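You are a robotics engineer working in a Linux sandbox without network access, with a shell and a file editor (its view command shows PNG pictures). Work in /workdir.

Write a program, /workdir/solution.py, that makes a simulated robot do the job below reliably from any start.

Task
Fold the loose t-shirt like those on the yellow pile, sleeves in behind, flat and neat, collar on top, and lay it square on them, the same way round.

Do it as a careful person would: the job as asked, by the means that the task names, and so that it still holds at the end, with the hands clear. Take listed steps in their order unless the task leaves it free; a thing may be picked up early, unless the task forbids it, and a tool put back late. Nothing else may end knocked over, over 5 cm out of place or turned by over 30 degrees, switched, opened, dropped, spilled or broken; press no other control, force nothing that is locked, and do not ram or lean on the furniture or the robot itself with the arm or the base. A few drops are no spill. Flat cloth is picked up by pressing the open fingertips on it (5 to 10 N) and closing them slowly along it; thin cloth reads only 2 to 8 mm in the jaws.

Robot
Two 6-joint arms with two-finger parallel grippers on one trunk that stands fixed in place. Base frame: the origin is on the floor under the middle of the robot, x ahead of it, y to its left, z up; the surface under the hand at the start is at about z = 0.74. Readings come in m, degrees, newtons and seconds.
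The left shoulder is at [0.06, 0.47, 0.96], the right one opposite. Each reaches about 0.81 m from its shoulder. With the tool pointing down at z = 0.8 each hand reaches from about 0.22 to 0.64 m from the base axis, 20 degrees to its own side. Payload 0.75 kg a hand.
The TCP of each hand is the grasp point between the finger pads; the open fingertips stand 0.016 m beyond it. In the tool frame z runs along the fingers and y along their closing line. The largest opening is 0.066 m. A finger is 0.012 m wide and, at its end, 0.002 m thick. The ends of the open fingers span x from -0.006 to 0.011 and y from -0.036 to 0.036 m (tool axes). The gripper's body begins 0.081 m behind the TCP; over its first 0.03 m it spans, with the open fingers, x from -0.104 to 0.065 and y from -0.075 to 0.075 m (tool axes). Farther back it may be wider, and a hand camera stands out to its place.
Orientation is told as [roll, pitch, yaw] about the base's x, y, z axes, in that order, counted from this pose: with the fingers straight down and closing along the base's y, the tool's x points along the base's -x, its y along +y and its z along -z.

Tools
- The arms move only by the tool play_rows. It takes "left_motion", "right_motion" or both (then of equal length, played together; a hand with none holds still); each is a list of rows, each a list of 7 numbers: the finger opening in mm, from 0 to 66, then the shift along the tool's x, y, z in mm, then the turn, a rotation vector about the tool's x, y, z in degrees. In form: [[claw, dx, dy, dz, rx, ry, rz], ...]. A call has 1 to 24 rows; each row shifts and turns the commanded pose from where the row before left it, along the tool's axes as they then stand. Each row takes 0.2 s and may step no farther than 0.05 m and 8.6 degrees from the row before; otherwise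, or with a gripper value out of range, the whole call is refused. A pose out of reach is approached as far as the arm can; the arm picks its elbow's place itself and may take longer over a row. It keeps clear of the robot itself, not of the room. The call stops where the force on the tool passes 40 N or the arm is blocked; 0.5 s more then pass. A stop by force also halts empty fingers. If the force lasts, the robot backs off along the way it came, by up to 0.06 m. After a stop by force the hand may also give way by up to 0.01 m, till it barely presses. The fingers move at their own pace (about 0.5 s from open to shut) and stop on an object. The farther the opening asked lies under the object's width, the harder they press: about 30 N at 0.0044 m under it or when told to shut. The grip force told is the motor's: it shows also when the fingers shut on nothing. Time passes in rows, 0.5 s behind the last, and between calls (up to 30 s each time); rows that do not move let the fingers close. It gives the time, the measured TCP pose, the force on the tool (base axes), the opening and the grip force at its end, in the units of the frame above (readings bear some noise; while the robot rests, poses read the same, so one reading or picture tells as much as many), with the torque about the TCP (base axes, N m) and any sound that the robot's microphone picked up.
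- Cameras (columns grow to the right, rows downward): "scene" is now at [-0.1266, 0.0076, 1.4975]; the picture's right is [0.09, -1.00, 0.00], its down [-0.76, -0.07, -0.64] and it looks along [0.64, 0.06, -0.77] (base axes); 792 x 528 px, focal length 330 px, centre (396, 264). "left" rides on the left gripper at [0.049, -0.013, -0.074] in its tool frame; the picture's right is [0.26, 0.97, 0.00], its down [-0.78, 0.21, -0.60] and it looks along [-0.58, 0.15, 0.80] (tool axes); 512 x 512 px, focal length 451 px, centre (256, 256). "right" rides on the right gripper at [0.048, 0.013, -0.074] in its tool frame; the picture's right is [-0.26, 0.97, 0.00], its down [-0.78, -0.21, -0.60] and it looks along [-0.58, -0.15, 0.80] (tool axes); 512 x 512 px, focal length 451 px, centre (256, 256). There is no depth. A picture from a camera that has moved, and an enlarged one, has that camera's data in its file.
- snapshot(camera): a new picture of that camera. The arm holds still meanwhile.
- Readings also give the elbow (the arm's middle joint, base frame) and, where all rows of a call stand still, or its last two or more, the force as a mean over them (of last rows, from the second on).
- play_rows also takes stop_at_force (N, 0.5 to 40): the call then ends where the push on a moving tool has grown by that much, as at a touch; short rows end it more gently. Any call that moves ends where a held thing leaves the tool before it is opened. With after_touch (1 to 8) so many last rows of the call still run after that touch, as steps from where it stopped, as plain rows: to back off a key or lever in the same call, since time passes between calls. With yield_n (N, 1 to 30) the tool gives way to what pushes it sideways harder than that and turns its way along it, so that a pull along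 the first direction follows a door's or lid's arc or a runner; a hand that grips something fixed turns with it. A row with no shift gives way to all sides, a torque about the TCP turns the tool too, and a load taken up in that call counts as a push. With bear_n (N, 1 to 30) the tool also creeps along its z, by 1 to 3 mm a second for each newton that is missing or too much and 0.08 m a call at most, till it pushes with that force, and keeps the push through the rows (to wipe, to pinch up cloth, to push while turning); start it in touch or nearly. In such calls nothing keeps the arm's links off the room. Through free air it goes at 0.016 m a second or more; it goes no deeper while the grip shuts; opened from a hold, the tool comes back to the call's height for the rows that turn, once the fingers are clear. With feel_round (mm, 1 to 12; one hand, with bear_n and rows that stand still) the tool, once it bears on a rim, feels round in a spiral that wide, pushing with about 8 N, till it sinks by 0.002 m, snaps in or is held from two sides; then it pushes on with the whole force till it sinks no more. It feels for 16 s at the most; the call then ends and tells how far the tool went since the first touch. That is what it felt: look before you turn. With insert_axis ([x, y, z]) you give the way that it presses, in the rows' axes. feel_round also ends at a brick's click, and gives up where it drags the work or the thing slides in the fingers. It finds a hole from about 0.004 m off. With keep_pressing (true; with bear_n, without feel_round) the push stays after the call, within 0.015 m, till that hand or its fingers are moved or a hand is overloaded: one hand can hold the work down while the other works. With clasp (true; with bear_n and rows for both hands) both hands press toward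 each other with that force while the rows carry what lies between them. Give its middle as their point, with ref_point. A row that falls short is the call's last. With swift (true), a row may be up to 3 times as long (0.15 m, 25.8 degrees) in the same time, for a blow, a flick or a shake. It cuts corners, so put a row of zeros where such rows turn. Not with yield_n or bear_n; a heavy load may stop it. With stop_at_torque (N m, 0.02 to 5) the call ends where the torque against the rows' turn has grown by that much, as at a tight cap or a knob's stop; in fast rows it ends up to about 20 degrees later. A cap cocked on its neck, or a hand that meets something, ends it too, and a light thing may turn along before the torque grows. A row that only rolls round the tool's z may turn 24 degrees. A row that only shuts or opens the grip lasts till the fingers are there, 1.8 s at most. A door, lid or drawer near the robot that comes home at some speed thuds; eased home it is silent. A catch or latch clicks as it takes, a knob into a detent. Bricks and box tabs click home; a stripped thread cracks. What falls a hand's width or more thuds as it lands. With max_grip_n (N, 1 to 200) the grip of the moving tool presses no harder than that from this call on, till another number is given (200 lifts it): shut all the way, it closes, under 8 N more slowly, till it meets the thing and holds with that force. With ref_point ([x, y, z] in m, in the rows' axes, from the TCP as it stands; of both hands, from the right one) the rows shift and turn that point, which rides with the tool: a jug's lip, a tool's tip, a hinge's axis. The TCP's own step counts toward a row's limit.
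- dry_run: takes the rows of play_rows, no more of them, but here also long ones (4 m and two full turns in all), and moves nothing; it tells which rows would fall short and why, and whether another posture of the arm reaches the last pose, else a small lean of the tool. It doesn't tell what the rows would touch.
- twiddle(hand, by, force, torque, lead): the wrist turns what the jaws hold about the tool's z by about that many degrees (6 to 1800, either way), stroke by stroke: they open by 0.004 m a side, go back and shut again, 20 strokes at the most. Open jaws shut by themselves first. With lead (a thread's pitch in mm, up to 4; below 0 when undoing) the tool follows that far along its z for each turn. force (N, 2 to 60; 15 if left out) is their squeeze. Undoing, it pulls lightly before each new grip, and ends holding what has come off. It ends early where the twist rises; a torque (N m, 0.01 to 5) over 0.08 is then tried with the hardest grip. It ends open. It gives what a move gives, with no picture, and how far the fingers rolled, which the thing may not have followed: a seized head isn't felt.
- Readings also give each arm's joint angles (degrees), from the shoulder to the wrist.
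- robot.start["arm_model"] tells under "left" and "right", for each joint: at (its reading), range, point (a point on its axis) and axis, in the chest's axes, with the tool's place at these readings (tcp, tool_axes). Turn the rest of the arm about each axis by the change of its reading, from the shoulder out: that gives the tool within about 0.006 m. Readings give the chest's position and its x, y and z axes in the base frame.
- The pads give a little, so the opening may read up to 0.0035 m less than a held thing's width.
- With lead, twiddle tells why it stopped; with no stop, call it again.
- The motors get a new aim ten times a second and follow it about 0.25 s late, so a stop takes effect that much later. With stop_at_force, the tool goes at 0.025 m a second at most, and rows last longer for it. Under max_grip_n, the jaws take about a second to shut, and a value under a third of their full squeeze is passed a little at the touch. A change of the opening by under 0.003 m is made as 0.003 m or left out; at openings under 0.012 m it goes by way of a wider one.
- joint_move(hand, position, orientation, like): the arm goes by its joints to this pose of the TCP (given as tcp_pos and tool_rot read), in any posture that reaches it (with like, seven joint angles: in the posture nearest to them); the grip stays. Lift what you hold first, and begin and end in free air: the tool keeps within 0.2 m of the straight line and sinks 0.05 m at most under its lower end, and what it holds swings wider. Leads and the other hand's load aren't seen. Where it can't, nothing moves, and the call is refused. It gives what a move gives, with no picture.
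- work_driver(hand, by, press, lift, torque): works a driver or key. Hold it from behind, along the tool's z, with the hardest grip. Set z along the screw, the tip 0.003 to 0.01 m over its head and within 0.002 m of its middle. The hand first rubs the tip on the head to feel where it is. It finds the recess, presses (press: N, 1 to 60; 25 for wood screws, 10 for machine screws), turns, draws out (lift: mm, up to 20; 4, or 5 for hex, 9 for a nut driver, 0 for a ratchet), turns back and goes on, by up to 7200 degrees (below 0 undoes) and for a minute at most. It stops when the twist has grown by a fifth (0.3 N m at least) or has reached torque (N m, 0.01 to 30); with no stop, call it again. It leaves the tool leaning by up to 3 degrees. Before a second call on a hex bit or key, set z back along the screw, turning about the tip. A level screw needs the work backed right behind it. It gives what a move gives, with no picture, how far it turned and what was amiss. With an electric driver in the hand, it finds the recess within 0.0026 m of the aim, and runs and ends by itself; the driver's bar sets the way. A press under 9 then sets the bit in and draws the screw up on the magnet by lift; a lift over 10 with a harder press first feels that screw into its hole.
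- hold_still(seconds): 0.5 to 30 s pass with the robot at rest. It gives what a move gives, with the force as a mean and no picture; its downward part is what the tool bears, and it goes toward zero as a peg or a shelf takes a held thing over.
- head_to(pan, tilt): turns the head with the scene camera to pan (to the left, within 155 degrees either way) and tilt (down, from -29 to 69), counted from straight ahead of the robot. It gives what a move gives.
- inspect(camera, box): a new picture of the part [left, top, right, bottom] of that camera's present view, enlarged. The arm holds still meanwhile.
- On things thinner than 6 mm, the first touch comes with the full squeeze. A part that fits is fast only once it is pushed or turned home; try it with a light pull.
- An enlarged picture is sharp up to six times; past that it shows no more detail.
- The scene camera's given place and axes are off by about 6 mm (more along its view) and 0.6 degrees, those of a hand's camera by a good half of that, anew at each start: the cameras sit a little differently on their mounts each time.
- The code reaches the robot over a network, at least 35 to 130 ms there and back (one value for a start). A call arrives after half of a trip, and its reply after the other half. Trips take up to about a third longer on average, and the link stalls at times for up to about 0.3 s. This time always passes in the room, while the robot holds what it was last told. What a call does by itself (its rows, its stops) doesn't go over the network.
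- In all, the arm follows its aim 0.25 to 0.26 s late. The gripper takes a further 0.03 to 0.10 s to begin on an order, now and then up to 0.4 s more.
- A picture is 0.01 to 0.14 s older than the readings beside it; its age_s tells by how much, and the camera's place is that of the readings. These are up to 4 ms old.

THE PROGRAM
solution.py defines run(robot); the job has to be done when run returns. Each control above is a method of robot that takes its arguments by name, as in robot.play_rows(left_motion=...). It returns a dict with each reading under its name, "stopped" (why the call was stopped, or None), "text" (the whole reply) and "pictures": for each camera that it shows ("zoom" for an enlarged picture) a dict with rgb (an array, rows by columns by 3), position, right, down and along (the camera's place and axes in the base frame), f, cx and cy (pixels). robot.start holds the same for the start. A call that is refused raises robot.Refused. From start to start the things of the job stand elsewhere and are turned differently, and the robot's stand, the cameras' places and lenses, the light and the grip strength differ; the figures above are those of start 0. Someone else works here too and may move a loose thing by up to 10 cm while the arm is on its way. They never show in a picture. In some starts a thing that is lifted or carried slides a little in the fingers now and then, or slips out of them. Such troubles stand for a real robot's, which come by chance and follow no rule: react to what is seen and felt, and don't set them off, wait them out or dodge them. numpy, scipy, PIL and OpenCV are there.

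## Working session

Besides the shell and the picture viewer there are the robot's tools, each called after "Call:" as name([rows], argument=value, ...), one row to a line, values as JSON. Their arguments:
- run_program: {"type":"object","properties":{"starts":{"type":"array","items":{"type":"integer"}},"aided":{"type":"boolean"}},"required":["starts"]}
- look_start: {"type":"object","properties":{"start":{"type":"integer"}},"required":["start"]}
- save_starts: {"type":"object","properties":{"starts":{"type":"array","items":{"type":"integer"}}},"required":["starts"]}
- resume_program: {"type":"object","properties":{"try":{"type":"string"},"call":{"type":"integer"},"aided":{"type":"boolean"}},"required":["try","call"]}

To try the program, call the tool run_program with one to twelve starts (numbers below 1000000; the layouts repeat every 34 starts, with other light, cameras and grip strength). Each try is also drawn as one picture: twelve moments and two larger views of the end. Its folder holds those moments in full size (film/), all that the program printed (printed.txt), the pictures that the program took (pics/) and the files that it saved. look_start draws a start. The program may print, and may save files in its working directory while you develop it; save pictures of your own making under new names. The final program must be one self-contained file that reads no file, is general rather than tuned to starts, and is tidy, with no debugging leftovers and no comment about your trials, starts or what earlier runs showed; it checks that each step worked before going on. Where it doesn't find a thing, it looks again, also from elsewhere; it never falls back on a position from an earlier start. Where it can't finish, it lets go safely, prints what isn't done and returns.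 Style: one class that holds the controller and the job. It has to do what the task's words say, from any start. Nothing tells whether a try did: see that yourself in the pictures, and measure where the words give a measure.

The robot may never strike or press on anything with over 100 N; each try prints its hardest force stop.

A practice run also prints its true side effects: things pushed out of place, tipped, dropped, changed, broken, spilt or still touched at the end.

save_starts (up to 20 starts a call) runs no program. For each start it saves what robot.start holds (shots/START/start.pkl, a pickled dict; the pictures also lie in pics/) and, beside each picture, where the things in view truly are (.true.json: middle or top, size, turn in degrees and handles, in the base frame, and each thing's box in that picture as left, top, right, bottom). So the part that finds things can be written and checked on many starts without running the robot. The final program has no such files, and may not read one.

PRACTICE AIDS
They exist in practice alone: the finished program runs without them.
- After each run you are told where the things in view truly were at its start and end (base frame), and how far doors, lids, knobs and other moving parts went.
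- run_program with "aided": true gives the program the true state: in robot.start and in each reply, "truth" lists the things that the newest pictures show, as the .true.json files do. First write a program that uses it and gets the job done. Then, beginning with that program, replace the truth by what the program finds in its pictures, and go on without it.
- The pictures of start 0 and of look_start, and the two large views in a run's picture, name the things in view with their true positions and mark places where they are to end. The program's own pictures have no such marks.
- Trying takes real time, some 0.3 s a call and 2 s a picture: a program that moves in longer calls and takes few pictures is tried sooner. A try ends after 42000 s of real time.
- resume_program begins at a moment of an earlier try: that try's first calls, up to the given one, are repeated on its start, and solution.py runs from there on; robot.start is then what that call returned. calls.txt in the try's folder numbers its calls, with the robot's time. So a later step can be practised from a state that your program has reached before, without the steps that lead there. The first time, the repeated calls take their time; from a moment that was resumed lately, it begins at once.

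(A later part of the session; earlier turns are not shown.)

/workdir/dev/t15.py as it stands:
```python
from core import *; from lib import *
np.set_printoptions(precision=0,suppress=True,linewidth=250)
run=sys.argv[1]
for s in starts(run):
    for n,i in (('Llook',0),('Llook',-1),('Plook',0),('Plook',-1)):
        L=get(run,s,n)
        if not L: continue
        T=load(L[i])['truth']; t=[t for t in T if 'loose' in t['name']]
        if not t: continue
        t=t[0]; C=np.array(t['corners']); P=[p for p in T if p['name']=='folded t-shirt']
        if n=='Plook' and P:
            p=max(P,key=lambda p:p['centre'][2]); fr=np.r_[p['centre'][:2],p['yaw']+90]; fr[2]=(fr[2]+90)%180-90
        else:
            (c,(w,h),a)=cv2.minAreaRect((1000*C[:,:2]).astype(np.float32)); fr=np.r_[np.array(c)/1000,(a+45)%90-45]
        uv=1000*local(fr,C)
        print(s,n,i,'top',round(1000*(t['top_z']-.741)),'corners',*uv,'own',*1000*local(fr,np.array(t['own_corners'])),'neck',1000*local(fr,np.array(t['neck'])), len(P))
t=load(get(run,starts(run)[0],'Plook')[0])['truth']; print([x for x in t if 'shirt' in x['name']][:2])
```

Call:
run_program(starts=[0,1,2,3,4,5,8,9,12,14,16,19], aided=true)

```text
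start 0: the program ran to its end; ended at 296 s after 181 calls; force stops 2, the hardest at 54 N; side effects: none; picture: runs/013_start0/film.png
truly, at the start (base frame, m): loose t-shirt middle [0.479, 0.049, 0.742], its own corners (two of the hem, then the upper outer ends) [[0.263, -0.138, 0.742], [0.234, 0.194, 0.742], [0.572, 0.31, 0.743], [0.616, -0.193, 0.743]], the middle of its top edge [0.681, 0.066, 0.742], 100% lying open; folded t-shirt middle [0.484, 0.467, 0.792], turned -77.0 degrees; folded t-shirt middle [0.49, 0.464, 0.771], turned -76.0 degrees
truly, at the end (base frame, m): loose t-shirt middle [0.485, 0.488, 0.813], its own corners (two of the hem, then the upper outer ends) [[0.518, 0.599, 0.802], [0.575, 0.451, 0.81], [0.525, 0.552, 0.812], [0.572, 0.48, 0.803]], the middle of its top edge [0.61, 0.522, 0.804], 32% lying open; watch strap box middle [0.328, -0.442, 0.748], turned -86.0 degrees; folded t-shirt middle [0.51, 0.489, 0.792], turned -72.0 degrees; earphone box middle [0.428, -0.442, 0.748], turned -95.0 degrees; folded t-shirt middle [0.516, 0.485, 0.771], turned -72.0 degrees; folded t-shirt middle [0.519, 0.491, 0.75], turned -72.0 degrees; kraft mailer left inner wall middle [0.343, -0.587, 0.741], turned to 0.0 degrees (shut 90.0, open 0.0)
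truly, parts that move: kraft mailer left inner wall turns from 90 (shut) to 0 (open) degrees: 0 at the start, 0 to 0 on the way, 0 at the end; kraft mailer left wall top turns from 90 (shut) to 0 (open) degrees: 0 at the start, 0 to 0 on the way, 0 at the end

start 1: the program ran to its end; ended at 257 s after 149 calls; force stops 0; side effects: none; picture: runs/013_start1/film.png
truly, at the start (base frame, m): loose t-shirt middle [0.479, 0.049, 0.742], its own corners (two of the hem, then the upper outer ends) [[0.263, -0.138, 0.742], [0.234, 0.194, 0.742], [0.572, 0.31, 0.743], [0.616, -0.193, 0.743]], the middle of its top edge [0.681, 0.066, 0.742], 100% lying open; folded t-shirt middle [0.481, 0.433, 0.792], turned -86.0 degrees; folded t-shirt middle [0.487, 0.43, 0.771], turned -85.0 degrees; watch strap box middle [0.328, -0.442, 0.748], turned -86.0 degrees; earphone box middle [0.428, -0.442, 0.748], turned -95.0 degrees; folded t-shirt middle [0.493, 0.434, 0.75], turned -88.0 degrees
truly, at the end (base frame, m): loose t-shirt middle [0.481, 0.431, 0.813], its own corners (two of the hem, then the upper outer ends) [[0.569, 0.502, 0.808], [0.555, 0.364, 0.81], [0.54, 0.465, 0.812], [0.524, 0.387, 0.811]], the middle of its top edge [0.599, 0.434, 0.792], 30% lying open; folded t-shirt middle [0.48, 0.439, 0.792], turned -86.0 degrees; watch strap box middle [0.328, -0.442, 0.748], turned -86.0 degrees; folded t-shirt middle [0.486, 0.436, 0.771], turned -85.0 degrees; earphone box middle [0.428, -0.442, 0.748], turned -95.0 degrees; folded t-shirt middle [0.489, 0.439, 0.75], turned -86.0 degrees; kraft mailer left inner wall middle [0.343, -0.587, 0.741], turned to 0.0 degrees (shut 90.0, open 0.0); kraft mailer left wall top middle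 [0.343, -0.618, 0.741], turned to 0.0 degrees (shut 90.0, open 0.0)
truly, parts that move: kraft mailer left inner wall turns from 90 (shut) to 0 (open) degrees: 0 at the start, 0 to 0 on the way, 0 at the end; kraft mailer left wall top turns from 90 (shut) to 0 (open) degrees: 0 at the start, 0 to 0 on the way, 0 at the end

start 2: the program ran to its end; ended at 245 s after 140 calls; force stops 0; side effects: none; picture: runs/013_start2/film.png
truly, at the start (base frame, m): loose t-shirt middle [0.479, 0.049, 0.742], its own corners (two of the hem, then the upper outer ends) [[0.263, -0.138, 0.742], [0.234, 0.194, 0.742], [0.572, 0.31, 0.743], [0.616, -0.193, 0.743]], the middle of its top edge [0.681, 0.066, 0.742], 100% lying open; folded t-shirt middle [0.478, 0.44, 0.792], turned -89.0 degrees; folded t-shirt middle [0.485, 0.434, 0.771], turned -88.0 degrees; watch strap box middle [0.328, -0.442, 0.748], turned -86.0 degrees; earphone box middle [0.428, -0.442, 0.748], turned -95.0 degrees; folded t-shirt middle [0.487, 0.438, 0.75], turned -91.0 degrees
truly, at the end (base frame, m): loose t-shirt middle [0.469, 0.44, 0.815], its own corners (two of the hem, then the upper outer ends) [[0.575, 0.503, 0.809], [0.54, 0.369, 0.807], [0.526, 0.469, 0.822], [0.525, 0.411, 0.808]], the middle of its top edge [0.592, 0.448, 0.804], 31% lying open; watch strap box middle [0.328, -0.442, 0.748], turned -86.0 degrees; folded t-shirt middle [0.489, 0.443, 0.792], turned -92.0 degrees; folded t-shirt middle [0.493, 0.436, 0.771], turned -91.0 degrees; earphone box middle [0.428, -0.442, 0.748], turned -95.0 degrees; folded t-shirt middle [0.497, 0.44, 0.75], turned -91.0 degrees; kraft mailer left inner wall middle [0.343, -0.587, 0.741], turned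 to 0.0 degrees (shut 90.0, open 0.0); kraft mailer left wall top middle [0.343, -0.618, 0.741], turned to 0.0 degrees (shut 90.0, open 0.0)
truly, parts that move: kraft mailer left inner wall turns from 90 (shut) to 0 (open) degrees: 0 at the start, 0 to 0 on the way, 0 at the end; kraft mailer left wall top turns from 90 (shut) to 0 (open) degrees: 0 at the start, 0 to 0 on the way, 0 at the end

start 3: the program ran to its end; ended at 233 s after 143 calls; force stops 0; side effects: none; picture: runs/013_start3/film.png
truly, at the start (base frame, m): loose t-shirt middle [0.479, 0.049, 0.742], its own corners (two of the hem, then the upper outer ends) [[0.263, -0.138, 0.742], [0.234, 0.194, 0.742], [0.572, 0.31, 0.743], [0.616, -0.193, 0.743]], the middle of its top edge [0.681, 0.066, 0.742], 100% lying open; folded t-shirt middle [0.472, 0.479, 0.792], turned -103.0 degrees; folded t-shirt middle [0.473, 0.466, 0.771], turned -102.0 degrees
truly, at the end (base frame, m): loose t-shirt middle [0.467, 0.489, 0.812], its own corners (two of the hem, then the upper outer ends) [[0.584, 0.547, 0.787], [0.497, 0.377, 0.804], [0.528, 0.504, 0.819], [0.578, 0.498, 0.803]], the middle of its top edge [0.571, 0.429, 0.804], 33% lying open; folded t-shirt middle [0.469, 0.481, 0.792], turned -103.0 degrees; watch strap box middle [0.328, -0.442, 0.748], turned -86.0 degrees; folded t-shirt middle [0.47, 0.469, 0.771], turned -103.0 degrees; earphone box middle [0.428, -0.442, 0.748], turned -95.0 degrees; folded t-shirt middle [0.475, 0.472, 0.75], turned -104.0 degrees; kraft mailer left inner wall middle [0.343, -0.587, 0.741], turned to 0.0 degrees (shut 90.0, open 0.0); kraft mailer left wall top middle [0.343, -0.618, 0.741], turned to 0.0 degrees (shut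 90.0, open 0.0)
truly, parts that move: kraft mailer left inner wall turns from 90 (shut) to 0 (open) degrees: 0 at the start, 0 to 0 on the way, 0 at the end; kraft mailer left wall top turns from 90 (shut) to 0 (open) degrees: 0 at the start, 0 to 0 on the way, 0 at the end

start 4: the program ran to its end; ended at 241 s after 174 calls; force stops 0; side effects: none; picture: runs/013_start4/film.png
truly, at the start (base frame, m): loose t-shirt middle [0.479, 0.049, 0.742], its own corners (two of the hem, then the upper outer ends) [[0.263, -0.138, 0.742], [0.234, 0.194, 0.742], [0.572, 0.31, 0.743], [0.616, -0.193, 0.743]], the middle of its top edge [0.681, 0.066, 0.742], 100% lying open; folded t-shirt middle [0.431, 0.459, 0.792], turned -110.0 degrees; folded t-shirt middle [0.431, 0.45, 0.771], turned -108.0 degrees; folded t-shirt middle [0.438, 0.456, 0.75], turned -111.0 degrees
truly, at the end (base frame, m): loose t-shirt middle [0.477, -0.006, 0.746], its own corners (two of the hem, then the upper outer ends) [[0.266, -0.043, 0.752], [0.258, 0.007, 0.756], [0.583, -0.044, 0.755], [0.589, 0.05, 0.756]], the middle of its top edge [0.675, 0.001, 0.742], 52% lying open; folded t-shirt middle [0.431, 0.459, 0.792], turned -110.0 degrees; watch strap box middle [0.328, -0.442, 0.748], turned -86.0 degrees; folded t-shirt middle [0.431, 0.45, 0.771], turned -108.0 degrees; earphone box middle [0.428, -0.442, 0.748], turned -95.0 degrees; folded t-shirt middle [0.438, 0.456, 0.75], turned -111.0 degrees; kraft mailer left inner wall middle [0.343, -0.587, 0.741], turned to 0.0 degrees (shut 90.0, open 0.0); kraft mailer left wall top middle [0.343, -0.618, 0.741], turned to 0.0 degrees (shut 90.0, open 0.0)
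truly, parts that move: kraft mailer left inner wall turns from 90 (shut) to 0 (open) degrees: 0 at the start, 0 to 0 on the way, 0 at the end; kraft mailer left wall top turns from 90 (shut) to 0 (open) degrees: 0 at the start, 0 to 0 on the way, 0 at the end
Not done: the shirt is not folded and on its pile, as the fingers get no hold of the cloth.

start 5: the program ran to its end; ended at 298 s after 224 calls; force stops 0; side effects: none; picture: runs/013_start5/film.png
truly, at the start (base frame, m): loose t-shirt middle [0.479, 0.049, 0.742], its own corners (two of the hem, then the upper outer ends) [[0.263, -0.138, 0.742], [0.234, 0.194, 0.742], [0.572, 0.31, 0.743], [0.616, -0.193, 0.743]], the middle of its top edge [0.681, 0.066, 0.742], 100% lying open; watch strap box middle [0.328, -0.442, 0.748], turned -86.0 degrees; folded t-shirt middle [0.441, 0.445, 0.792], turned -90.0 degrees; earphone box middle [0.428, -0.442, 0.748], turned -95.0 degrees; folded t-shirt middle [0.448, 0.439, 0.771], turned -89.0 degrees
truly, at the end (base frame, m): loose t-shirt middle [0.451, -0.032, 0.751], its own corners (two of the hem, then the upper outer ends) [[0.345, -0.003, 0.744], [0.38, -0.128, 0.745], [0.428, 0.029, 0.75], [0.41, -0.074, 0.756]], the middle of its top edge [0.331, -0.012, 0.742], 31% lying open; folded t-shirt middle [0.442, 0.45, 0.792], turned -92.0 degrees; folded t-shirt middle [0.445, 0.442, 0.771], turned -91.0 degrees; watch strap box middle [0.328, -0.442, 0.748], turned -86.0 degrees; folded t-shirt middle [0.45, 0.446, 0.75], turned -93.0 degrees; earphone box middle [0.428, -0.442, 0.748], turned -95.0 degrees; kraft mailer left inner wall middle [0.343, -0.587, 0.741], turned to 0.0 degrees (shut 90.0, open 0.0)
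truly, parts that move: kraft mailer left inner wall turns from 90 (shut) to 0 (open) degrees: 0 at the start, 0 to 0 on the way, 0 at the end; kraft mailer left wall top turns from 90 (shut) to 0 (open) degrees: 0 at the start, 0 to 0 on the way, 0 at the end
Not done: the shirt is not folded and on its pile, as the fingers get no hold of the cloth.

start 8: the program ran to its end; ended at 251 s after 156 calls; force stops 0; side effects: none; picture: runs/013_start8/film.png
truly, at the start (base frame, m): loose t-shirt middle [0.479, 0.049, 0.742], its own corners (two of the hem, then the upper outer ends) [[0.263, -0.137, 0.742], [0.234, 0.194, 0.742], [0.572, 0.31, 0.743], [0.616, -0.193, 0.743]], the middle of its top edge [0.681, 0.066, 0.742], 100% lying open; folded t-shirt middle [0.478, 0.449, 0.792], turned -75.0 degrees; folded t-shirt middle [0.484, 0.445, 0.771], turned -74.0 degrees; folded t-shirt middle [0.488, 0.455, 0.75], turned -77.0 degrees; earphone box middle [0.428, -0.442, 0.748], turned -95.0 degrees; watch strap box middle [0.328, -0.442, 0.748], turned -86.0 degrees
truly, at the end (base frame, m): loose t-shirt middle [0.484, 0.449, 0.816], its own corners (two of the hem, then the upper outer ends) [[0.554, 0.528, 0.812], [0.582, 0.39, 0.808], [0.55, 0.435, 0.808], [0.539, 0.429, 0.807]], the middle of its top edge [0.593, 0.499, 0.804], 30% lying open; folded t-shirt middle [0.491, 0.458, 0.792], turned -69.0 degrees; watch strap box middle [0.328, -0.442, 0.748], turned -86.0 degrees; folded t-shirt middle [0.497, 0.452, 0.771], turned -68.0 degrees; earphone box middle [0.428, -0.442, 0.748], turned -95.0 degrees; folded t-shirt middle [0.5, 0.456, 0.75], turned -70.0 degrees; kraft mailer left inner wall middle [0.343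, -0.587, 0.741], turned to 0.0 degrees (shut 90.0, open 0.0)
truly, parts that move: kraft mailer left inner wall turns from 90 (shut) to 0 (open) degrees: 0 at the start, 0 to 0 on the way, 0 at the end; kraft mailer left wall top turns from 90 (shut) to 0 (open) degrees: 0 at the start, 0 to 0 on the way, 0 at the end

start 9: the program ran to its end; ended at 230 s after 147 calls; force stops 0; side effects: none; picture: runs/013_start9/film.png
truly, at the start (base frame, m): loose t-shirt middle [0.479, 0.049, 0.742], its own corners (two of the hem, then the upper outer ends) [[0.263, -0.138, 0.742], [0.234, 0.194, 0.742], [0.572, 0.31, 0.743], [0.616, -0.193, 0.743]], the middle of its top edge [0.681, 0.066, 0.742], 100% lying open; folded t-shirt middle [0.433, 0.446, 0.792], turned -80.0 degrees; folded t-shirt middle [0.44, 0.445, 0.771], turned -79.0 degrees; folded t-shirt middle [0.444, 0.452, 0.75], turned -81.0 degrees
truly, at the end (base frame, m): loose t-shirt middle [0.43, 0.445, 0.814], its own corners (two of the hem, then the upper outer ends) [[0.51, 0.534, 0.81], [0.511, 0.362, 0.797], [0.476, 0.481, 0.821], [0.5, 0.429, 0.806]], the middle of its top edge [0.552, 0.472, 0.803], 32% lying open; folded t-shirt middle [0.438, 0.454, 0.792], turned -79.0 degrees; folded t-shirt middle [0.444, 0.454, 0.771], turned -79.0 degrees; watch strap box middle [0.328, -0.442, 0.748], turned -86.0 degrees; folded t-shirt middle [0.446, 0.459, 0.75], turned -79.0 degrees; earphone box middle [0.428, -0.442, 0.748], turned -95.0 degrees; kraft mailer left inner wall middle [0.343, -0.587, 0.741], turned to 0.0 degrees (shut 90.0, open 0.0)
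truly, parts that move: kraft mailer left inner wall turns from 90 (shut) to 0 (open) degrees: 0 at the start, 0 to 0 on the way, 0 at the end; kraft mailer left wall top turns from 90 (shut) to 0 (open) degrees: 0 at the start, 0 to 0 on the way, 0 at the end

start 12: the program ran to its end; ended at 226 s after 144 calls; force stops 0; side effects: none; picture: runs/013_start12/film.png
truly, at the start (base frame, m): loose t-shirt middle [0.479, 0.049, 0.742], its own corners (two of the hem, then the upper outer ends) [[0.263, -0.138, 0.742], [0.234, 0.194, 0.742], [0.572, 0.31, 0.743], [0.616, -0.193, 0.743]], the middle of its top edge [0.681, 0.066, 0.742], 100% lying open; watch strap box middle [0.328, -0.442, 0.748], turned -86.0 degrees; earphone box middle [0.428, -0.442, 0.748], turned -95.0 degrees
truly, at the end (base frame, m): loose t-shirt middle [0.48, 0.512, 0.816], its own corners (two of the hem, then the upper outer ends) [[0.579, 0.541, 0.813], [0.535, 0.424, 0.814], [0.517, 0.559, 0.827], [0.532, 0.459, 0.807]], the middle of its top edge [0.603, 0.498, 0.804], 29% lying open; watch strap box middle [0.328, -0.442, 0.748], turned -86.0 degrees; folded t-shirt middle [0.506, 0.51, 0.792], turned -94.0 degrees; earphone box middle [0.428, -0.442, 0.748], turned -95.0 degrees; folded t-shirt middle [0.509, 0.501, 0.771], turned -93.0 degrees; folded t-shirt middle [0.514, 0.502, 0.75], turned -95.0 degrees; kraft mailer left inner wall middle [0.343, -0.587, 0.741], turned to 0.0 degrees (shut 90.0, open 0.0)
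truly, parts that move: kraft mailer left inner wall turns from 90 (shut) to 0 (open) degrees: 0 at the start, 0 to 0 on the way, 0 at the end; kraft mailer left wall top turns from 90 (shut) to 0 (open) degrees: 0 at the start, 0 to 0 on the way, 0 at the end

start 14: the program ran to its end; ended at 245 s after 153 calls; force stops 0; side effects: none; picture: runs/013_start14/film.png
truly, at the start (base frame, m): loose t-shirt middle [0.479, 0.049, 0.742], its own corners (two of the hem, then the upper outer ends) [[0.263, -0.138, 0.742], [0.234, 0.194, 0.742], [0.572, 0.31, 0.743], [0.616, -0.193, 0.743]], the middle of its top edge [0.681, 0.066, 0.742], 100% lying open; folded t-shirt middle [0.424, 0.467, 0.792], turned -88.0 degrees; folded t-shirt middle [0.43, 0.462, 0.771], turned -87.0 degrees; folded t-shirt middle [0.435, 0.466, 0.75], turned -90.0 degrees
truly, at the end (base frame, m): loose t-shirt middle [0.402, 0.46, 0.813], its own corners (two of the hem, then the upper outer ends) [[0.499, 0.541, 0.808], [0.476, 0.353, 0.807], [0.449, 0.501, 0.816], [0.452, 0.422, 0.808]], the middle of its top edge [0.525, 0.469, 0.804], 31% lying open; folded t-shirt middle [0.423, 0.463, 0.792], turned -86.0 degrees; folded t-shirt middle [0.429, 0.462, 0.771], turned -86.0 degrees; watch strap box middle [0.328, -0.442, 0.748], turned -86.0 degrees; folded t-shirt middle [0.433, 0.466, 0.75], turned -87.0 degrees; earphone box middle [0.428, -0.442, 0.748], turned -95.0 degrees; kraft mailer left inner wall middle [0.343, -0.587, 0.741], turned to 0.0 degrees (shut 90.0, open 0.0); kraft mailer left wall top middle [0.343, -0.618, 0.741], turned to 0.0 degrees (shut 90.0, open 0.0)
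truly, parts that move: kraft mailer left inner wall turns from 90 (shut) to 0 (open) degrees: 0 at the start, 0 to 0 on the way, 0 at the end; kraft mailer left wall top turns from 90 (shut) to 0 (open) degrees: 0 at the start, 0 to 0 on the way, 0 at the end

start 16: the program ran to its end; ended at 258 s after 154 calls; force stops 0; side effects: none; picture: runs/013_start16/film.png
truly, at the start (base frame, m): loose t-shirt middle [0.479, 0.049, 0.742], its own corners (two of the hem, then the upper outer ends) [[0.263, -0.138, 0.742], [0.234, 0.194, 0.742], [0.572, 0.31, 0.743], [0.616, -0.193, 0.743]], the middle of its top edge [0.681, 0.066, 0.742], 100% lying open; folded t-shirt middle [0.48, 0.451, 0.792], turned -77.0 degrees; folded t-shirt middle [0.487, 0.449, 0.771], turned -76.0 degrees; folded t-shirt middle [0.491, 0.457, 0.75], turned -78.0 degrees; watch strap box middle [0.328, -0.442, 0.748], turned -86.0 degrees; earphone box middle [0.428, -0.442, 0.748], turned -95.0 degrees
truly, at the end (base frame, m): loose t-shirt middle [0.473, 0.461, 0.813], its own corners (two of the hem, then the upper outer ends) [[0.525, 0.568, 0.809], [0.575, 0.399, 0.806], [0.506, 0.521, 0.813], [0.543, 0.452, 0.807]], the middle of its top edge [0.585, 0.519, 0.798], 32% lying open; folded t-shirt middle [0.479, 0.464, 0.792], turned -69.0 degrees; watch strap box middle [0.328, -0.442, 0.748], turned -86.0 degrees; folded t-shirt middle [0.485, 0.458, 0.771], turned -68.0 degrees; earphone box middle [0.428, -0.442, 0.748], turned -95.0 degrees; folded t-shirt middle [0.489, 0.459, 0.75], turned -73.0 degrees; kraft mailer left inner wall middle [0.343, -0.587, 0.741], turned to 0.0 degrees (shut 90.0, open 0.0); kraft mailer left wall top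 middle [0.343, -0.618, 0.741], turned to 0.0 degrees (shut 90.0, open 0.0)
truly, parts that move: kraft mailer left inner wall turns from 90 (shut) to 0 (open) degrees: 0 at the start, 0 to 0 on the way, 0 at the end; kraft mailer left wall top turns from 90 (shut) to 0 (open) degrees: 0 at the start, 0 to 0 on the way, 0 at the end

start 19: the program ran to its end; ended at 281 s after 174 calls; force stops 0; side effects: none; picture: runs/013_start19/film.png
truly, at the start (base frame, m): loose t-shirt middle [0.479, 0.049, 0.742], its own corners (two of the hem, then the upper outer ends) [[0.263, -0.138, 0.742], [0.234, 0.194, 0.742], [0.572, 0.31, 0.743], [0.616, -0.193, 0.743]], the middle of its top edge [0.681, 0.066, 0.742], 100% lying open; folded t-shirt middle [0.501, 0.451, 0.792], turned -68.0 degrees; folded t-shirt middle [0.507, 0.443, 0.771], turned -67.0 degrees; folded t-shirt middle [0.51, 0.453, 0.75], turned -69.0 degrees; watch strap box middle [0.328, -0.442, 0.748], turned -86.0 degrees; earphone box middle [0.428, -0.442, 0.748], turned -95.0 degrees
truly, at the end (base frame, m): loose t-shirt middle [0.495, 0.463, 0.808], its own corners (two of the hem, then the upper outer ends) [[0.566, 0.508, 0.804], [0.577, 0.376, 0.742], [0.546, 0.5, 0.816], [0.549, 0.585, 0.782]], the middle of its top edge [0.604, 0.506, 0.791], 35% lying open; watch strap box middle [0.328, -0.442, 0.748], turned -86.0 degrees; folded t-shirt middle [0.493, 0.459, 0.792], turned -62.0 degrees; earphone box middle [0.428, -0.442, 0.748], turned -95.0 degrees; folded t-shirt middle [0.498, 0.452, 0.771], turned -62.0 degrees; folded t-shirt middle [0.501, 0.455, 0.75], turned -64.0 degrees; kraft mailer left inner wall middle [0.343, -0.587, 0.741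], turned to 0.0 degrees (shut 90.0, open 0.0); kraft mailer left wall top middle [0.343, -0.618, 0.741], turned to 0.0 degrees (shut 90.0, open 0.0)
truly, parts that move: kraft mailer left inner wall turns from 90 (shut) to 0 (open) degrees: 0 at the start, 0 to 0 on the way, 0 at the end; kraft mailer left wall top turns from 90 (shut) to 0 (open) degrees: 0 at the start, 0 to 0 on the way, 0 at the end
```

```bash
cd /workdir/dev; python3 rows.py 013 260 0,1,2,3,8,9 Llook:0@0.16 Llook:-1@0.16 Llift:0@0.47,-0.05,0.83,0.2 Lhang:1@0.47,0.16,0.88,0.22 Lheld:-1@0.36,0.18,0.82,0.2 Plook:0@0.16 6 && echo ok
```

```text
ok
```

```bash
cd /workdir/dev; for s in 0 1 2 3 4 5 8 9 12 14 16 19; do echo "--$s: $(sed -n '/step fold_in_half/,$p' ../runs/013_start$s/log.txt | grep -E "^bring|^length|SETBACK|^miss|Traceback|stopped" | cut -c1-70 | tr '\n' ';' | sed 's/  */ /g; s/\[ /[/g; s/\([0-9]\.[0-9][0-9][0-9]\)[0-9]*/\1/g')"; done; python3 t15.py 013 2>/dev/null | sed 's/\. */ /g; s/  */ /g' | grep -E "Plook 0|Llook 0"
```

```text
--0: bring [-0.13 0.029 88.467];bring [-0.008 0.005 0.762]; #79 n=8 l:[0.274 0.082 0.744] e=[-6 -5 9] F=[-5 6 10] g=10.5 ['sto; #80 n=3 l:[0.277 0.081 0.744] e=[3 -1 11] F=[-3 5 8] g=0.0 ['stop;SETBACK the fingers get no hold of the cloth;bring [-0.017 0.01 -0.342];bring [-0.004 -0.001 -0.713];length [-0.094 0.132] 0.234;bring [0.083 0.051 -180.377];bring [-0.008 0.016 -8.804];bring [-0.005 -0.001 -0.252];bring pile [0.137 0.273 20.518];bring pile [-0.002 0.002 2.29 ];miss 57 110.691 u -75.0 [-17.7 4.4];miss 72 103.627 u -83.845 [-1.782 1.664];bring pile [0.024 0.022 4.428];
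--1: bring [-0.127 0.038 86.934];bring [0.001 0.01 0.341];length [-0.094 0.126] 0.228;bring [0.056 0.025 -89.903];bring [0.009 0.007 1.852];bring [0.034 0.042 -88.139];bring [0.009 -0.002 -5.983];bring pile [0.124 0.247 9.867];bring pile [-0. 0.011 0.745];miss 54 104.035 u -75.0 [-11. 6.6];bring pile [-0.002 0.002 0.858];
--2: bring [-0.137 0.026 86.862];bring [0.003 0.001 0.975];length [-0.098 0.126] 0.231;bring [0.078 0.051 -178.799];bring [-0.013 0.004 -5.34 ];bring pile [0.134 0.252 7.25 ];bring pile [-0.002 0. 3.695];miss 63 101.471 u -75.0 [-8.5 -7. ];bring pile [0.01 0.003 -1.428];
--3: bring [-0.133 0.032 88.6 ];bring [0.001 0.003 0.75 ];length [-0.091 0.131] 0.231;bring [0.092 0.041 -175.727];bring [0.001 0.004 -7.093];bring [-0.005 -0.001 -1.903];bring pile [0.131 0.3 -6.956];bring pile [-0.004 -0.005 3.279];miss 52 110.609 u -75.0 [-17.6 11.4];miss 97 108.209 u -83.804 [-6.4 -0.9];bring pile [-0.003 0.001 -0.17 ];
--4: bring [-0.142 0.029 88.753];bring [-0.01 0.008 2.686];SETBACK the fingers get no hold of the cloth;bring [-0.006 0.012 2.443];SETBACK the fingers get no hold of the cloth;bring [-0.011 0.01 3.119];SETBACK the fingers get no hold of the cloth;bring [-0.018 0.007 3.361];bring [-0.018 0.008 2.86 ];bring [-0.017 0.008 2.786];SETBACK the fingers get no hold of the cloth;
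--5: bring [-0.142 0.032 88.746];bring [-0.006 0.008 1.732];length [-0.105 0.129] 0.237;bring [0.066 0.049 -175.92 ];bring [-0.022 0.007 -13.366];bring [-0.008 -0.003 -1.234];bring pile [0.088 0.259 7.037];bring pile [-0.004 -0.004 3.718];SETBACK the fingers get no hold of the cloth;bring [-0.015 -0.017 -2.264];bring [-0.002 -0.001 -0.653];bring pile [-0.017 -0.021 3.626];bring pile [-0.007 0. 0.069];SETBACK the fingers get no hold of the cloth;bring [-0.006 0.002 0.433];bring pile [-0.008 0.003 0.044];SETBACK the fingers get no hold of the cloth;bring [-0.004 0.002 -0.105];bring pile [-0.009 0.004 0.088];SETBACK the fingers get no hold of the cloth;bring pile [-0.082 -0.242 -6.936];bring pile [0. 0.005 -2.288];
--8: bring [-0.122 0.02 91.294];bring [0.002 0.009 3.612]; #75 n=8 l:[0.291 0.068 0.741] e=[3 -3 5] F=[-1 1 1] g=13.7 r:[0;length [-0.091 0.123] 0.222;bring [0.077 0.063 -178.657];bring [-0.023 -0.002 -14.565];bring [-0.007 -0. 0.613];bring pile [0.136 0.248 21.817];bring pile [0.001 0.012 1.074];miss 48 106.404 u -75.0 [-13.4 -6. ];miss 57 104.640 u -81.702 [-4.9 -2.3];bring pile [0.013 0.005 5.087];
--9: bring [-0.139 0.018 86.85 ];bring [-0.005 0.007 0.852];length [-0.096 0.127] 0.230;bring [0.069 0.056 -179.784];bring [-0.022 0.015 -14.192];bring [-0.006 -0.003 0.778];bring pile [0.078 0.258 17.084];bring pile [-0.001 0.001 2.924];miss 58 105.854 u -75.0 [-12.9 -1.8];miss 63 106.965 u -81.427 [-7.5 -0.7];bring pile [0.003 0.004 -1.078];
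--12: bring [-0.131 0.031 86.044];bring [-0.004 0.001 0.267];length [-0.082 0.139] 0.229;bring [0.091 0.058 -180.443];bring [0.002 0.029 -14.129];bring [-0.003 -0. -0.354];bring pile [0.152 0.333 7.141];bring pile [-0.006 0. 2.397];miss 70 101.534 u -75.0 [-8.5 -3.7];bring pile [0.009 0.001 -5.424];
--14: bring [-0.141 0.034 86.647];bring [-0. -0.002 -0.715];length [-0.087 0.137] 0.234;bring [0.087 0.048 -180.374];bring [-0.017 0.022 -12.254];bring [-0.007 0.003 0.21 ];bring pile [0.075 0.283 8.291];bring pile [-0.004 0.003 1.521];miss 51 103.102 u -75.0 [-10.1 -3.2];bring pile [-0.004 -0.004 0.91 ];
--16: bring [-0.13 0.023 88.696];bring [0.008 0.003 0.578];length [-0.096 0.128] 0.233;bring [0.064 0.015 -89.248];bring [0.003 0.01 0.714];bring [0.028 0.045 -89.319];bring [0.004 0. -9.941];bring [-0. 0. -4.728];bring pile [0.122 0.262 21.374];bring pile [0.004 0.015 -0.725];miss 54 104.057 u -75.0 [-11.1 -1.2];bring pile [-0.002 0.006 4.958];
--19: bring [-0.119 0.029 85.23 ];bring [0.01 0.013 2.101];length [-0.091 0.134] 0.233;bring [0.07 0.036 -86.243];bring [0.007 0.009 0.215];bring [0.032 0.044 -89.812];bring [0.012 -0.002 -9.226];bring [0.001 -0.002 -5.097];bring pile [0.15 0.27 31.04];bring pile [-0.002 0.016 -2.085]; #128 n=9 l:[0.531 -0.006 0.763] e=[1 -4 12] F=[-3 2 4] g=18.7 r;miss 53 107.395 u -75.0 [-14.4 6.3];miss 95 108.407 u -82.197 [-8.2 1.5];bring pile [-0.012 0.001 2.482];
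0 Llook 0 top 43 corners [-102 81 ] [-107 -86 ] [107 -90 ] [107 90 ] own [ 83 -24 ] [87 5 ] [ 33 -61 ] [35 62 ] neck [114 1 ] 3
0 Plook 0 top 101 corners [-117 -80 ] [103 -91 ] [ 84 110 ] [-134 77 ] own [ 41 101 ] [ 51 -56 ] [33 56 ] [ 57 -28 ] neck [105 1 ] 3
1 Llook 0 top 42 corners [-105 90 ] [-102 -87 ] [103 -90 ] [105 90 ] own [ 94 -23 ] [90 39 ] [ 26 -52 ] [23 53 ] neck [113 -2 ] 3
1 Plook 0 top 98 corners [-101 -86 ] [ 104 -112 ] [113 79 ] [-85 86 ] own [93 57 ] [ 70 -79 ] [61 22 ] [ 41 -54 ] neck [117 -13 ] 3
2 Llook 0 top 46 corners [-104 86 ] [-98 -89 ] [104 -93 ] [104 93 ] own [100 -17 ] [88 39 ] [ 30 -46 ] [21 51 ] neck [114 -6 ] 3
2 Plook 0 top 99 corners [-118 -92 ] [ 88 -103 ] [ 83 108 ] [-109 78 ] own [84 64 ] [ 54 -73 ] [36 27 ] [ 38 -30 ] neck [103 9 ] 3
3 Llook 0 top 39 corners [-107 85 ] [-101 -82 ] [102 -85 ] [107 85 ] own [ 96 -18 ] [92 32 ] [ 14 -61 ] [22 59 ] neck [111 5 ] 3
3 Plook 0 top 99 corners [-116 -68 ] [ 86 -115 ] [ 91 127 ] [-83 100 ] own [97 91 ] [ 51 -95 ] [52 36 ] [102 41 ] neck [111 -27 ] 3
5 Llook 0 top 48 corners [-95 -87 ] [106 -91 ] [106 91 ] [-106 83 ] own [101 -11 ] [ 66 100 ] [ 21 -52 ] [29 52 ] neck [114 -0 ] 3
5 Plook 0 top 32 corners [ 14 -311 ] [ 227 -299 ] [ 205 -127 ] [ 7 -130 ] own [ 15 -210 ] [ 67 -329 ] [ 93 -167 ] [ 90 -271 ] neck [ 3 -221 ] 3
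8 Llook 0 top 59 corners [-103 91 ] [-101 -85 ] [ 99 -91 ] [103 91 ] own [ 93 -26 ] [34 40 ] [34 36 ] [37 46 ] neck [109 0 ] 3
8 Plook 0 top 105 corners [-104 -82 ] [102 -97 ] [101 94 ] [-101 80 ] own [83 43 ] [ 61 -95 ] [ 47 -42 ] [ 35 -44 ] neck [109 3 ] 3
9 Llook 0 top 44 corners [-106 90 ] [-97 -88 ] [107 -90 ] [107 90 ] own [91 -8 ] [89 49 ] [ 18 -42 ] [28 57 ] neck [115 -0 ] 3
9 Plook 0 top 105 corners [-110 -85 ] [ 97 -115 ] [ 99 101 ] [-105 82 ] own [86 64 ] [ 58 -99 ] [43 19 ] [ 55 -37 ] neck [115 -6 ] 3
12 Llook 0 top 51 corners [-104 80 ] [-101 -86 ] [104 -86 ] [104 86 ] own [87 -4 ] [84 43 ] [ 6 -45 ] [23 57 ] neck [110 5 ] 3
12 Plook 0 top 97 corners [-137 -72 ] [ 86 -92 ] [88 93 ] [-119 85 ] own [71 37 ] [ 36 -83 ] [ 7 51 ] [ 30 -48 ] neck [97 -4 ] 3
14 Llook 0 top 47 corners [-104 90 ] [-99 -85 ] [104 -90 ] [101 90 ] own [ 90 -11 ] [87 55 ] [ 19 -46 ] [16 52 ] neck [110 -8 ] 3
14 Plook 0 top 102 corners [-122 -80 ] [ 88 -101 ] [ 90 101 ] [-111 88 ] own [81 72 ] [ 42 -116 ] [29 37 ] [ 26 -43 ] neck [102 0 ] 3
16 Llook 0 top 43 corners [-107 85 ] [-95 -90 ] [107 -91 ] [107 91 ] own [88 -2 ] [86 48 ] [ 32 -38 ] [26 51 ] neck [114 -1 ] 3
16 Plook 0 top 100 corners [-100 -95 ] [113 -88 ] [ 96 112 ] [-107 80 ] own [79 81 ] [ 67 -94 ] [45 43 ] [ 55 -34 ] neck [118 14 ] 3
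19 Llook 0 top 40 corners [-107 94 ] [-101 -82 ] [ 91 -94 ] [107 94 ] own [ 87 -13 ] [92 60 ] [ 25 -46 ] [41 60 ] neck [113 3 ] 3
19 Plook 0 top 99 corners [-106 -82 ] [ 99 -117 ] [ 99 118 ] [-92 90 ] own [87 10 ] [ 37 -120 ] [65 12 ] [107 85 ] neck [120 -9 ] 3
```

View /workdir/view/a.png

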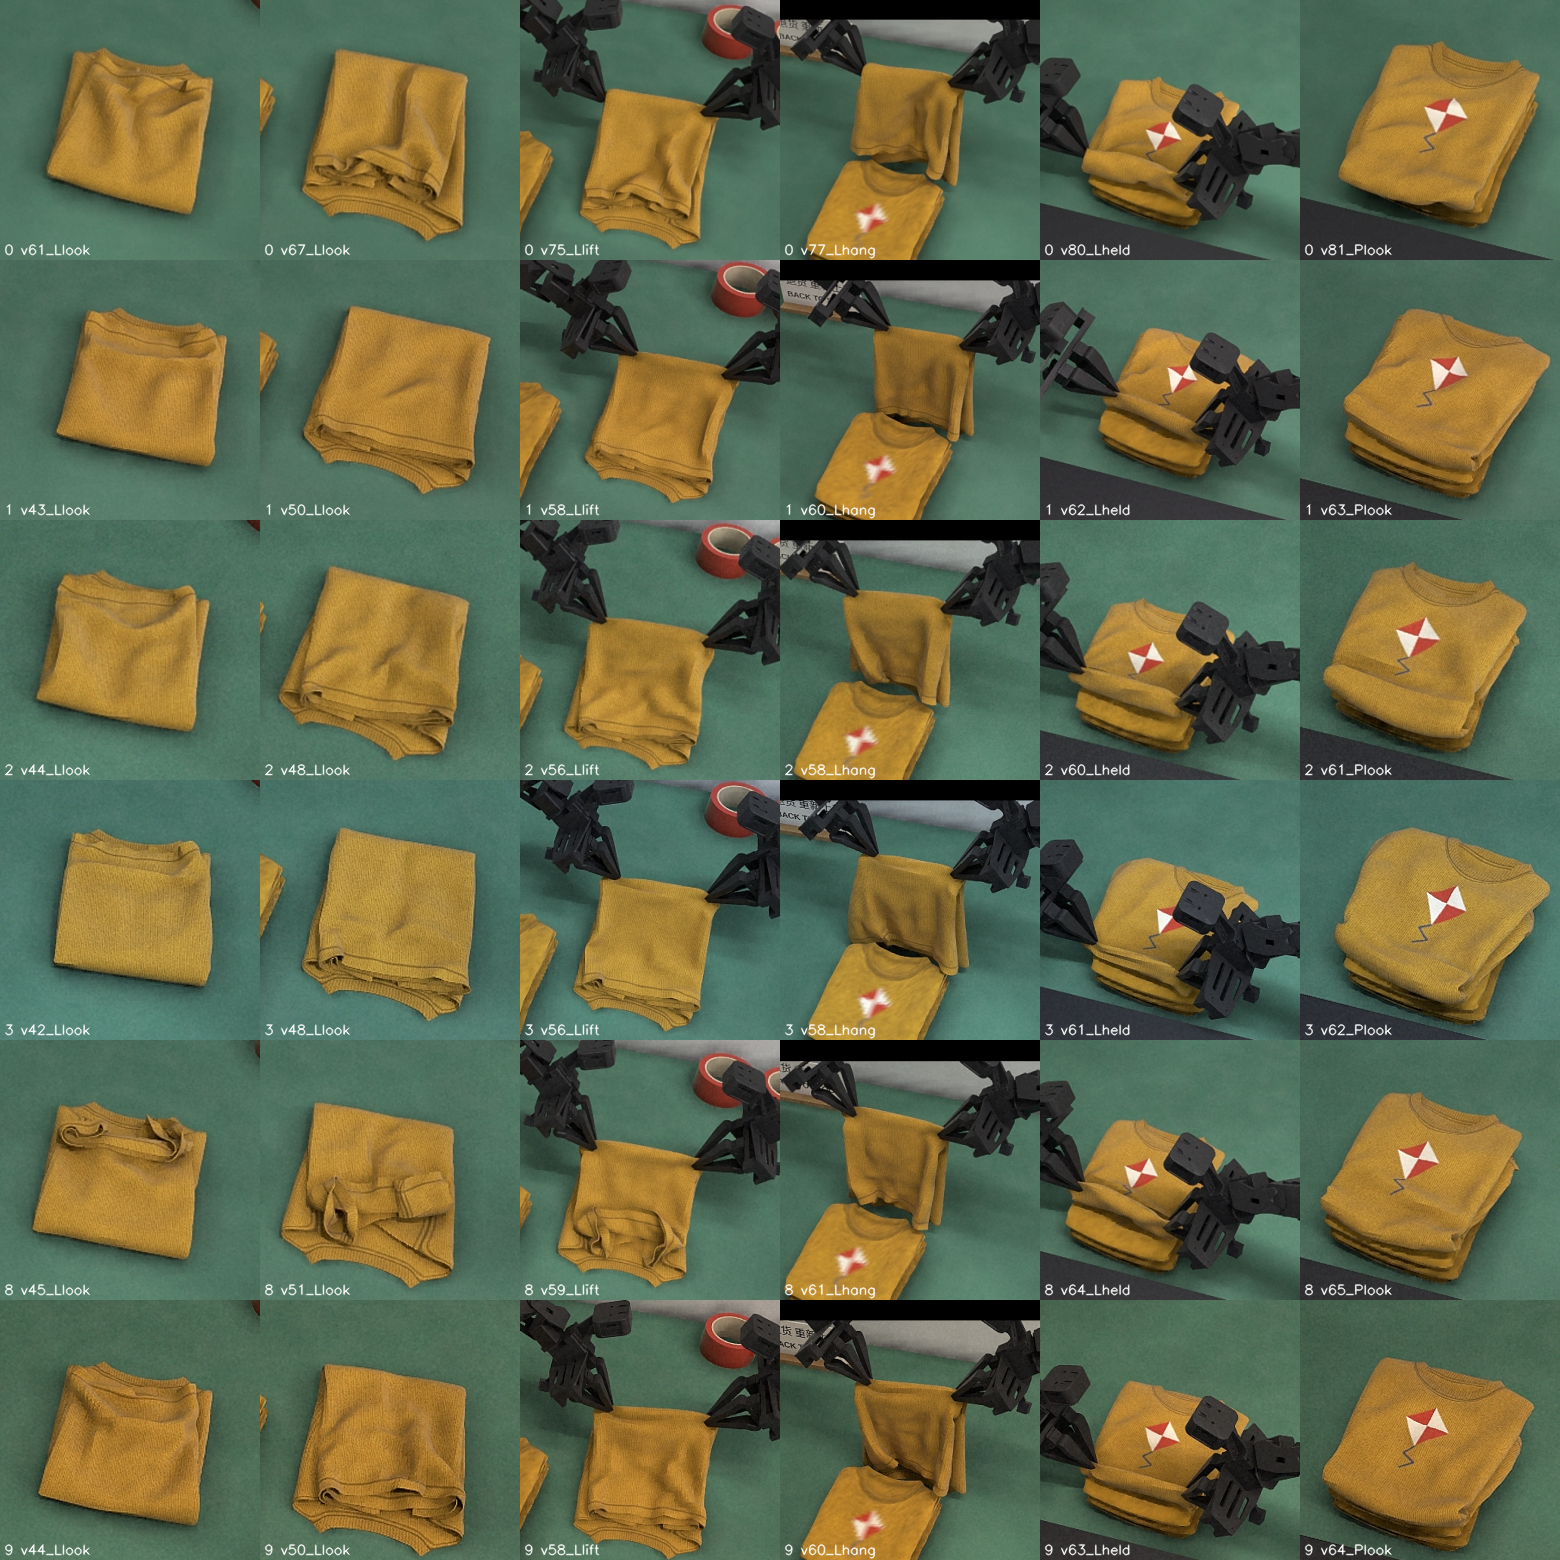

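```bash
cd /workdir/dev; python3 rows.py 013 390 0,1,2,3,8,9,12,14,16,19 Plook:-1@0.16 4 && echo ok; for s in 0 2 12; do grep "^==" ../runs/013_start$s/log.txt | awk '{print $3,$5,$6}' | sed 's/real=//; s/t=//' | awk 'NR%2==1' | tr '\n' ';'; echo; done
```

```text
ok
Alook 2 8;Alook 19 271;Aheld 42 858;Aheld 45 931;Blook 52 988;Blook 62 1111;Bheld 90 1844;Bheld 93 1930;Hlook 100 2018;Hlook 114 2241;Hlook 140 2705;Hlook 151 2794;Hheld 176 3427;Hlook 186 3636;Lhover 191 3652;Lhover 207 4152;Lhover 215 4252;Lhover 231 4333;Lhang 243 4647;Lover 248 4746;Lheld 252 4848;Phover 264 4969;Phover 275 5038;Phover 286 5099;
Alook 2 10;Alook 18 256;Aheld 37 706;Aheld 40 777;Blook 47 821;Blook 57 924;Bheld 76 1370;Bheld 78 1455;Hlook 85 1514;Hlook 99 1704;Hheld 131 2548;Hlook 141 2741;Lhover 147 2756;Lhover 163 3236;Lhover 179 3313;Lhang 191 3828;Lover 196 4016;Plook 206 4303;Plook 219 4406;Plook 231 4496;Plook 243 4572;
Alook 2 8;Alook 18 244;Aheld 33 553;Alook 39 663;Bhover 43 675;Bhover 54 783;Bheld 70 1270;Blook 78 1375;Hhover 83 1393;Hhover 96 1614;Hheld 109 1988;Llook 116 2087;Llook 133 2568;Llook 141 2697;Llook 157 2776;Llift 174 3392;Lhang 178 3583;Lheld 183 3796;Phover 193 3985;Phover 205 4107;Phover 216 4193;
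```

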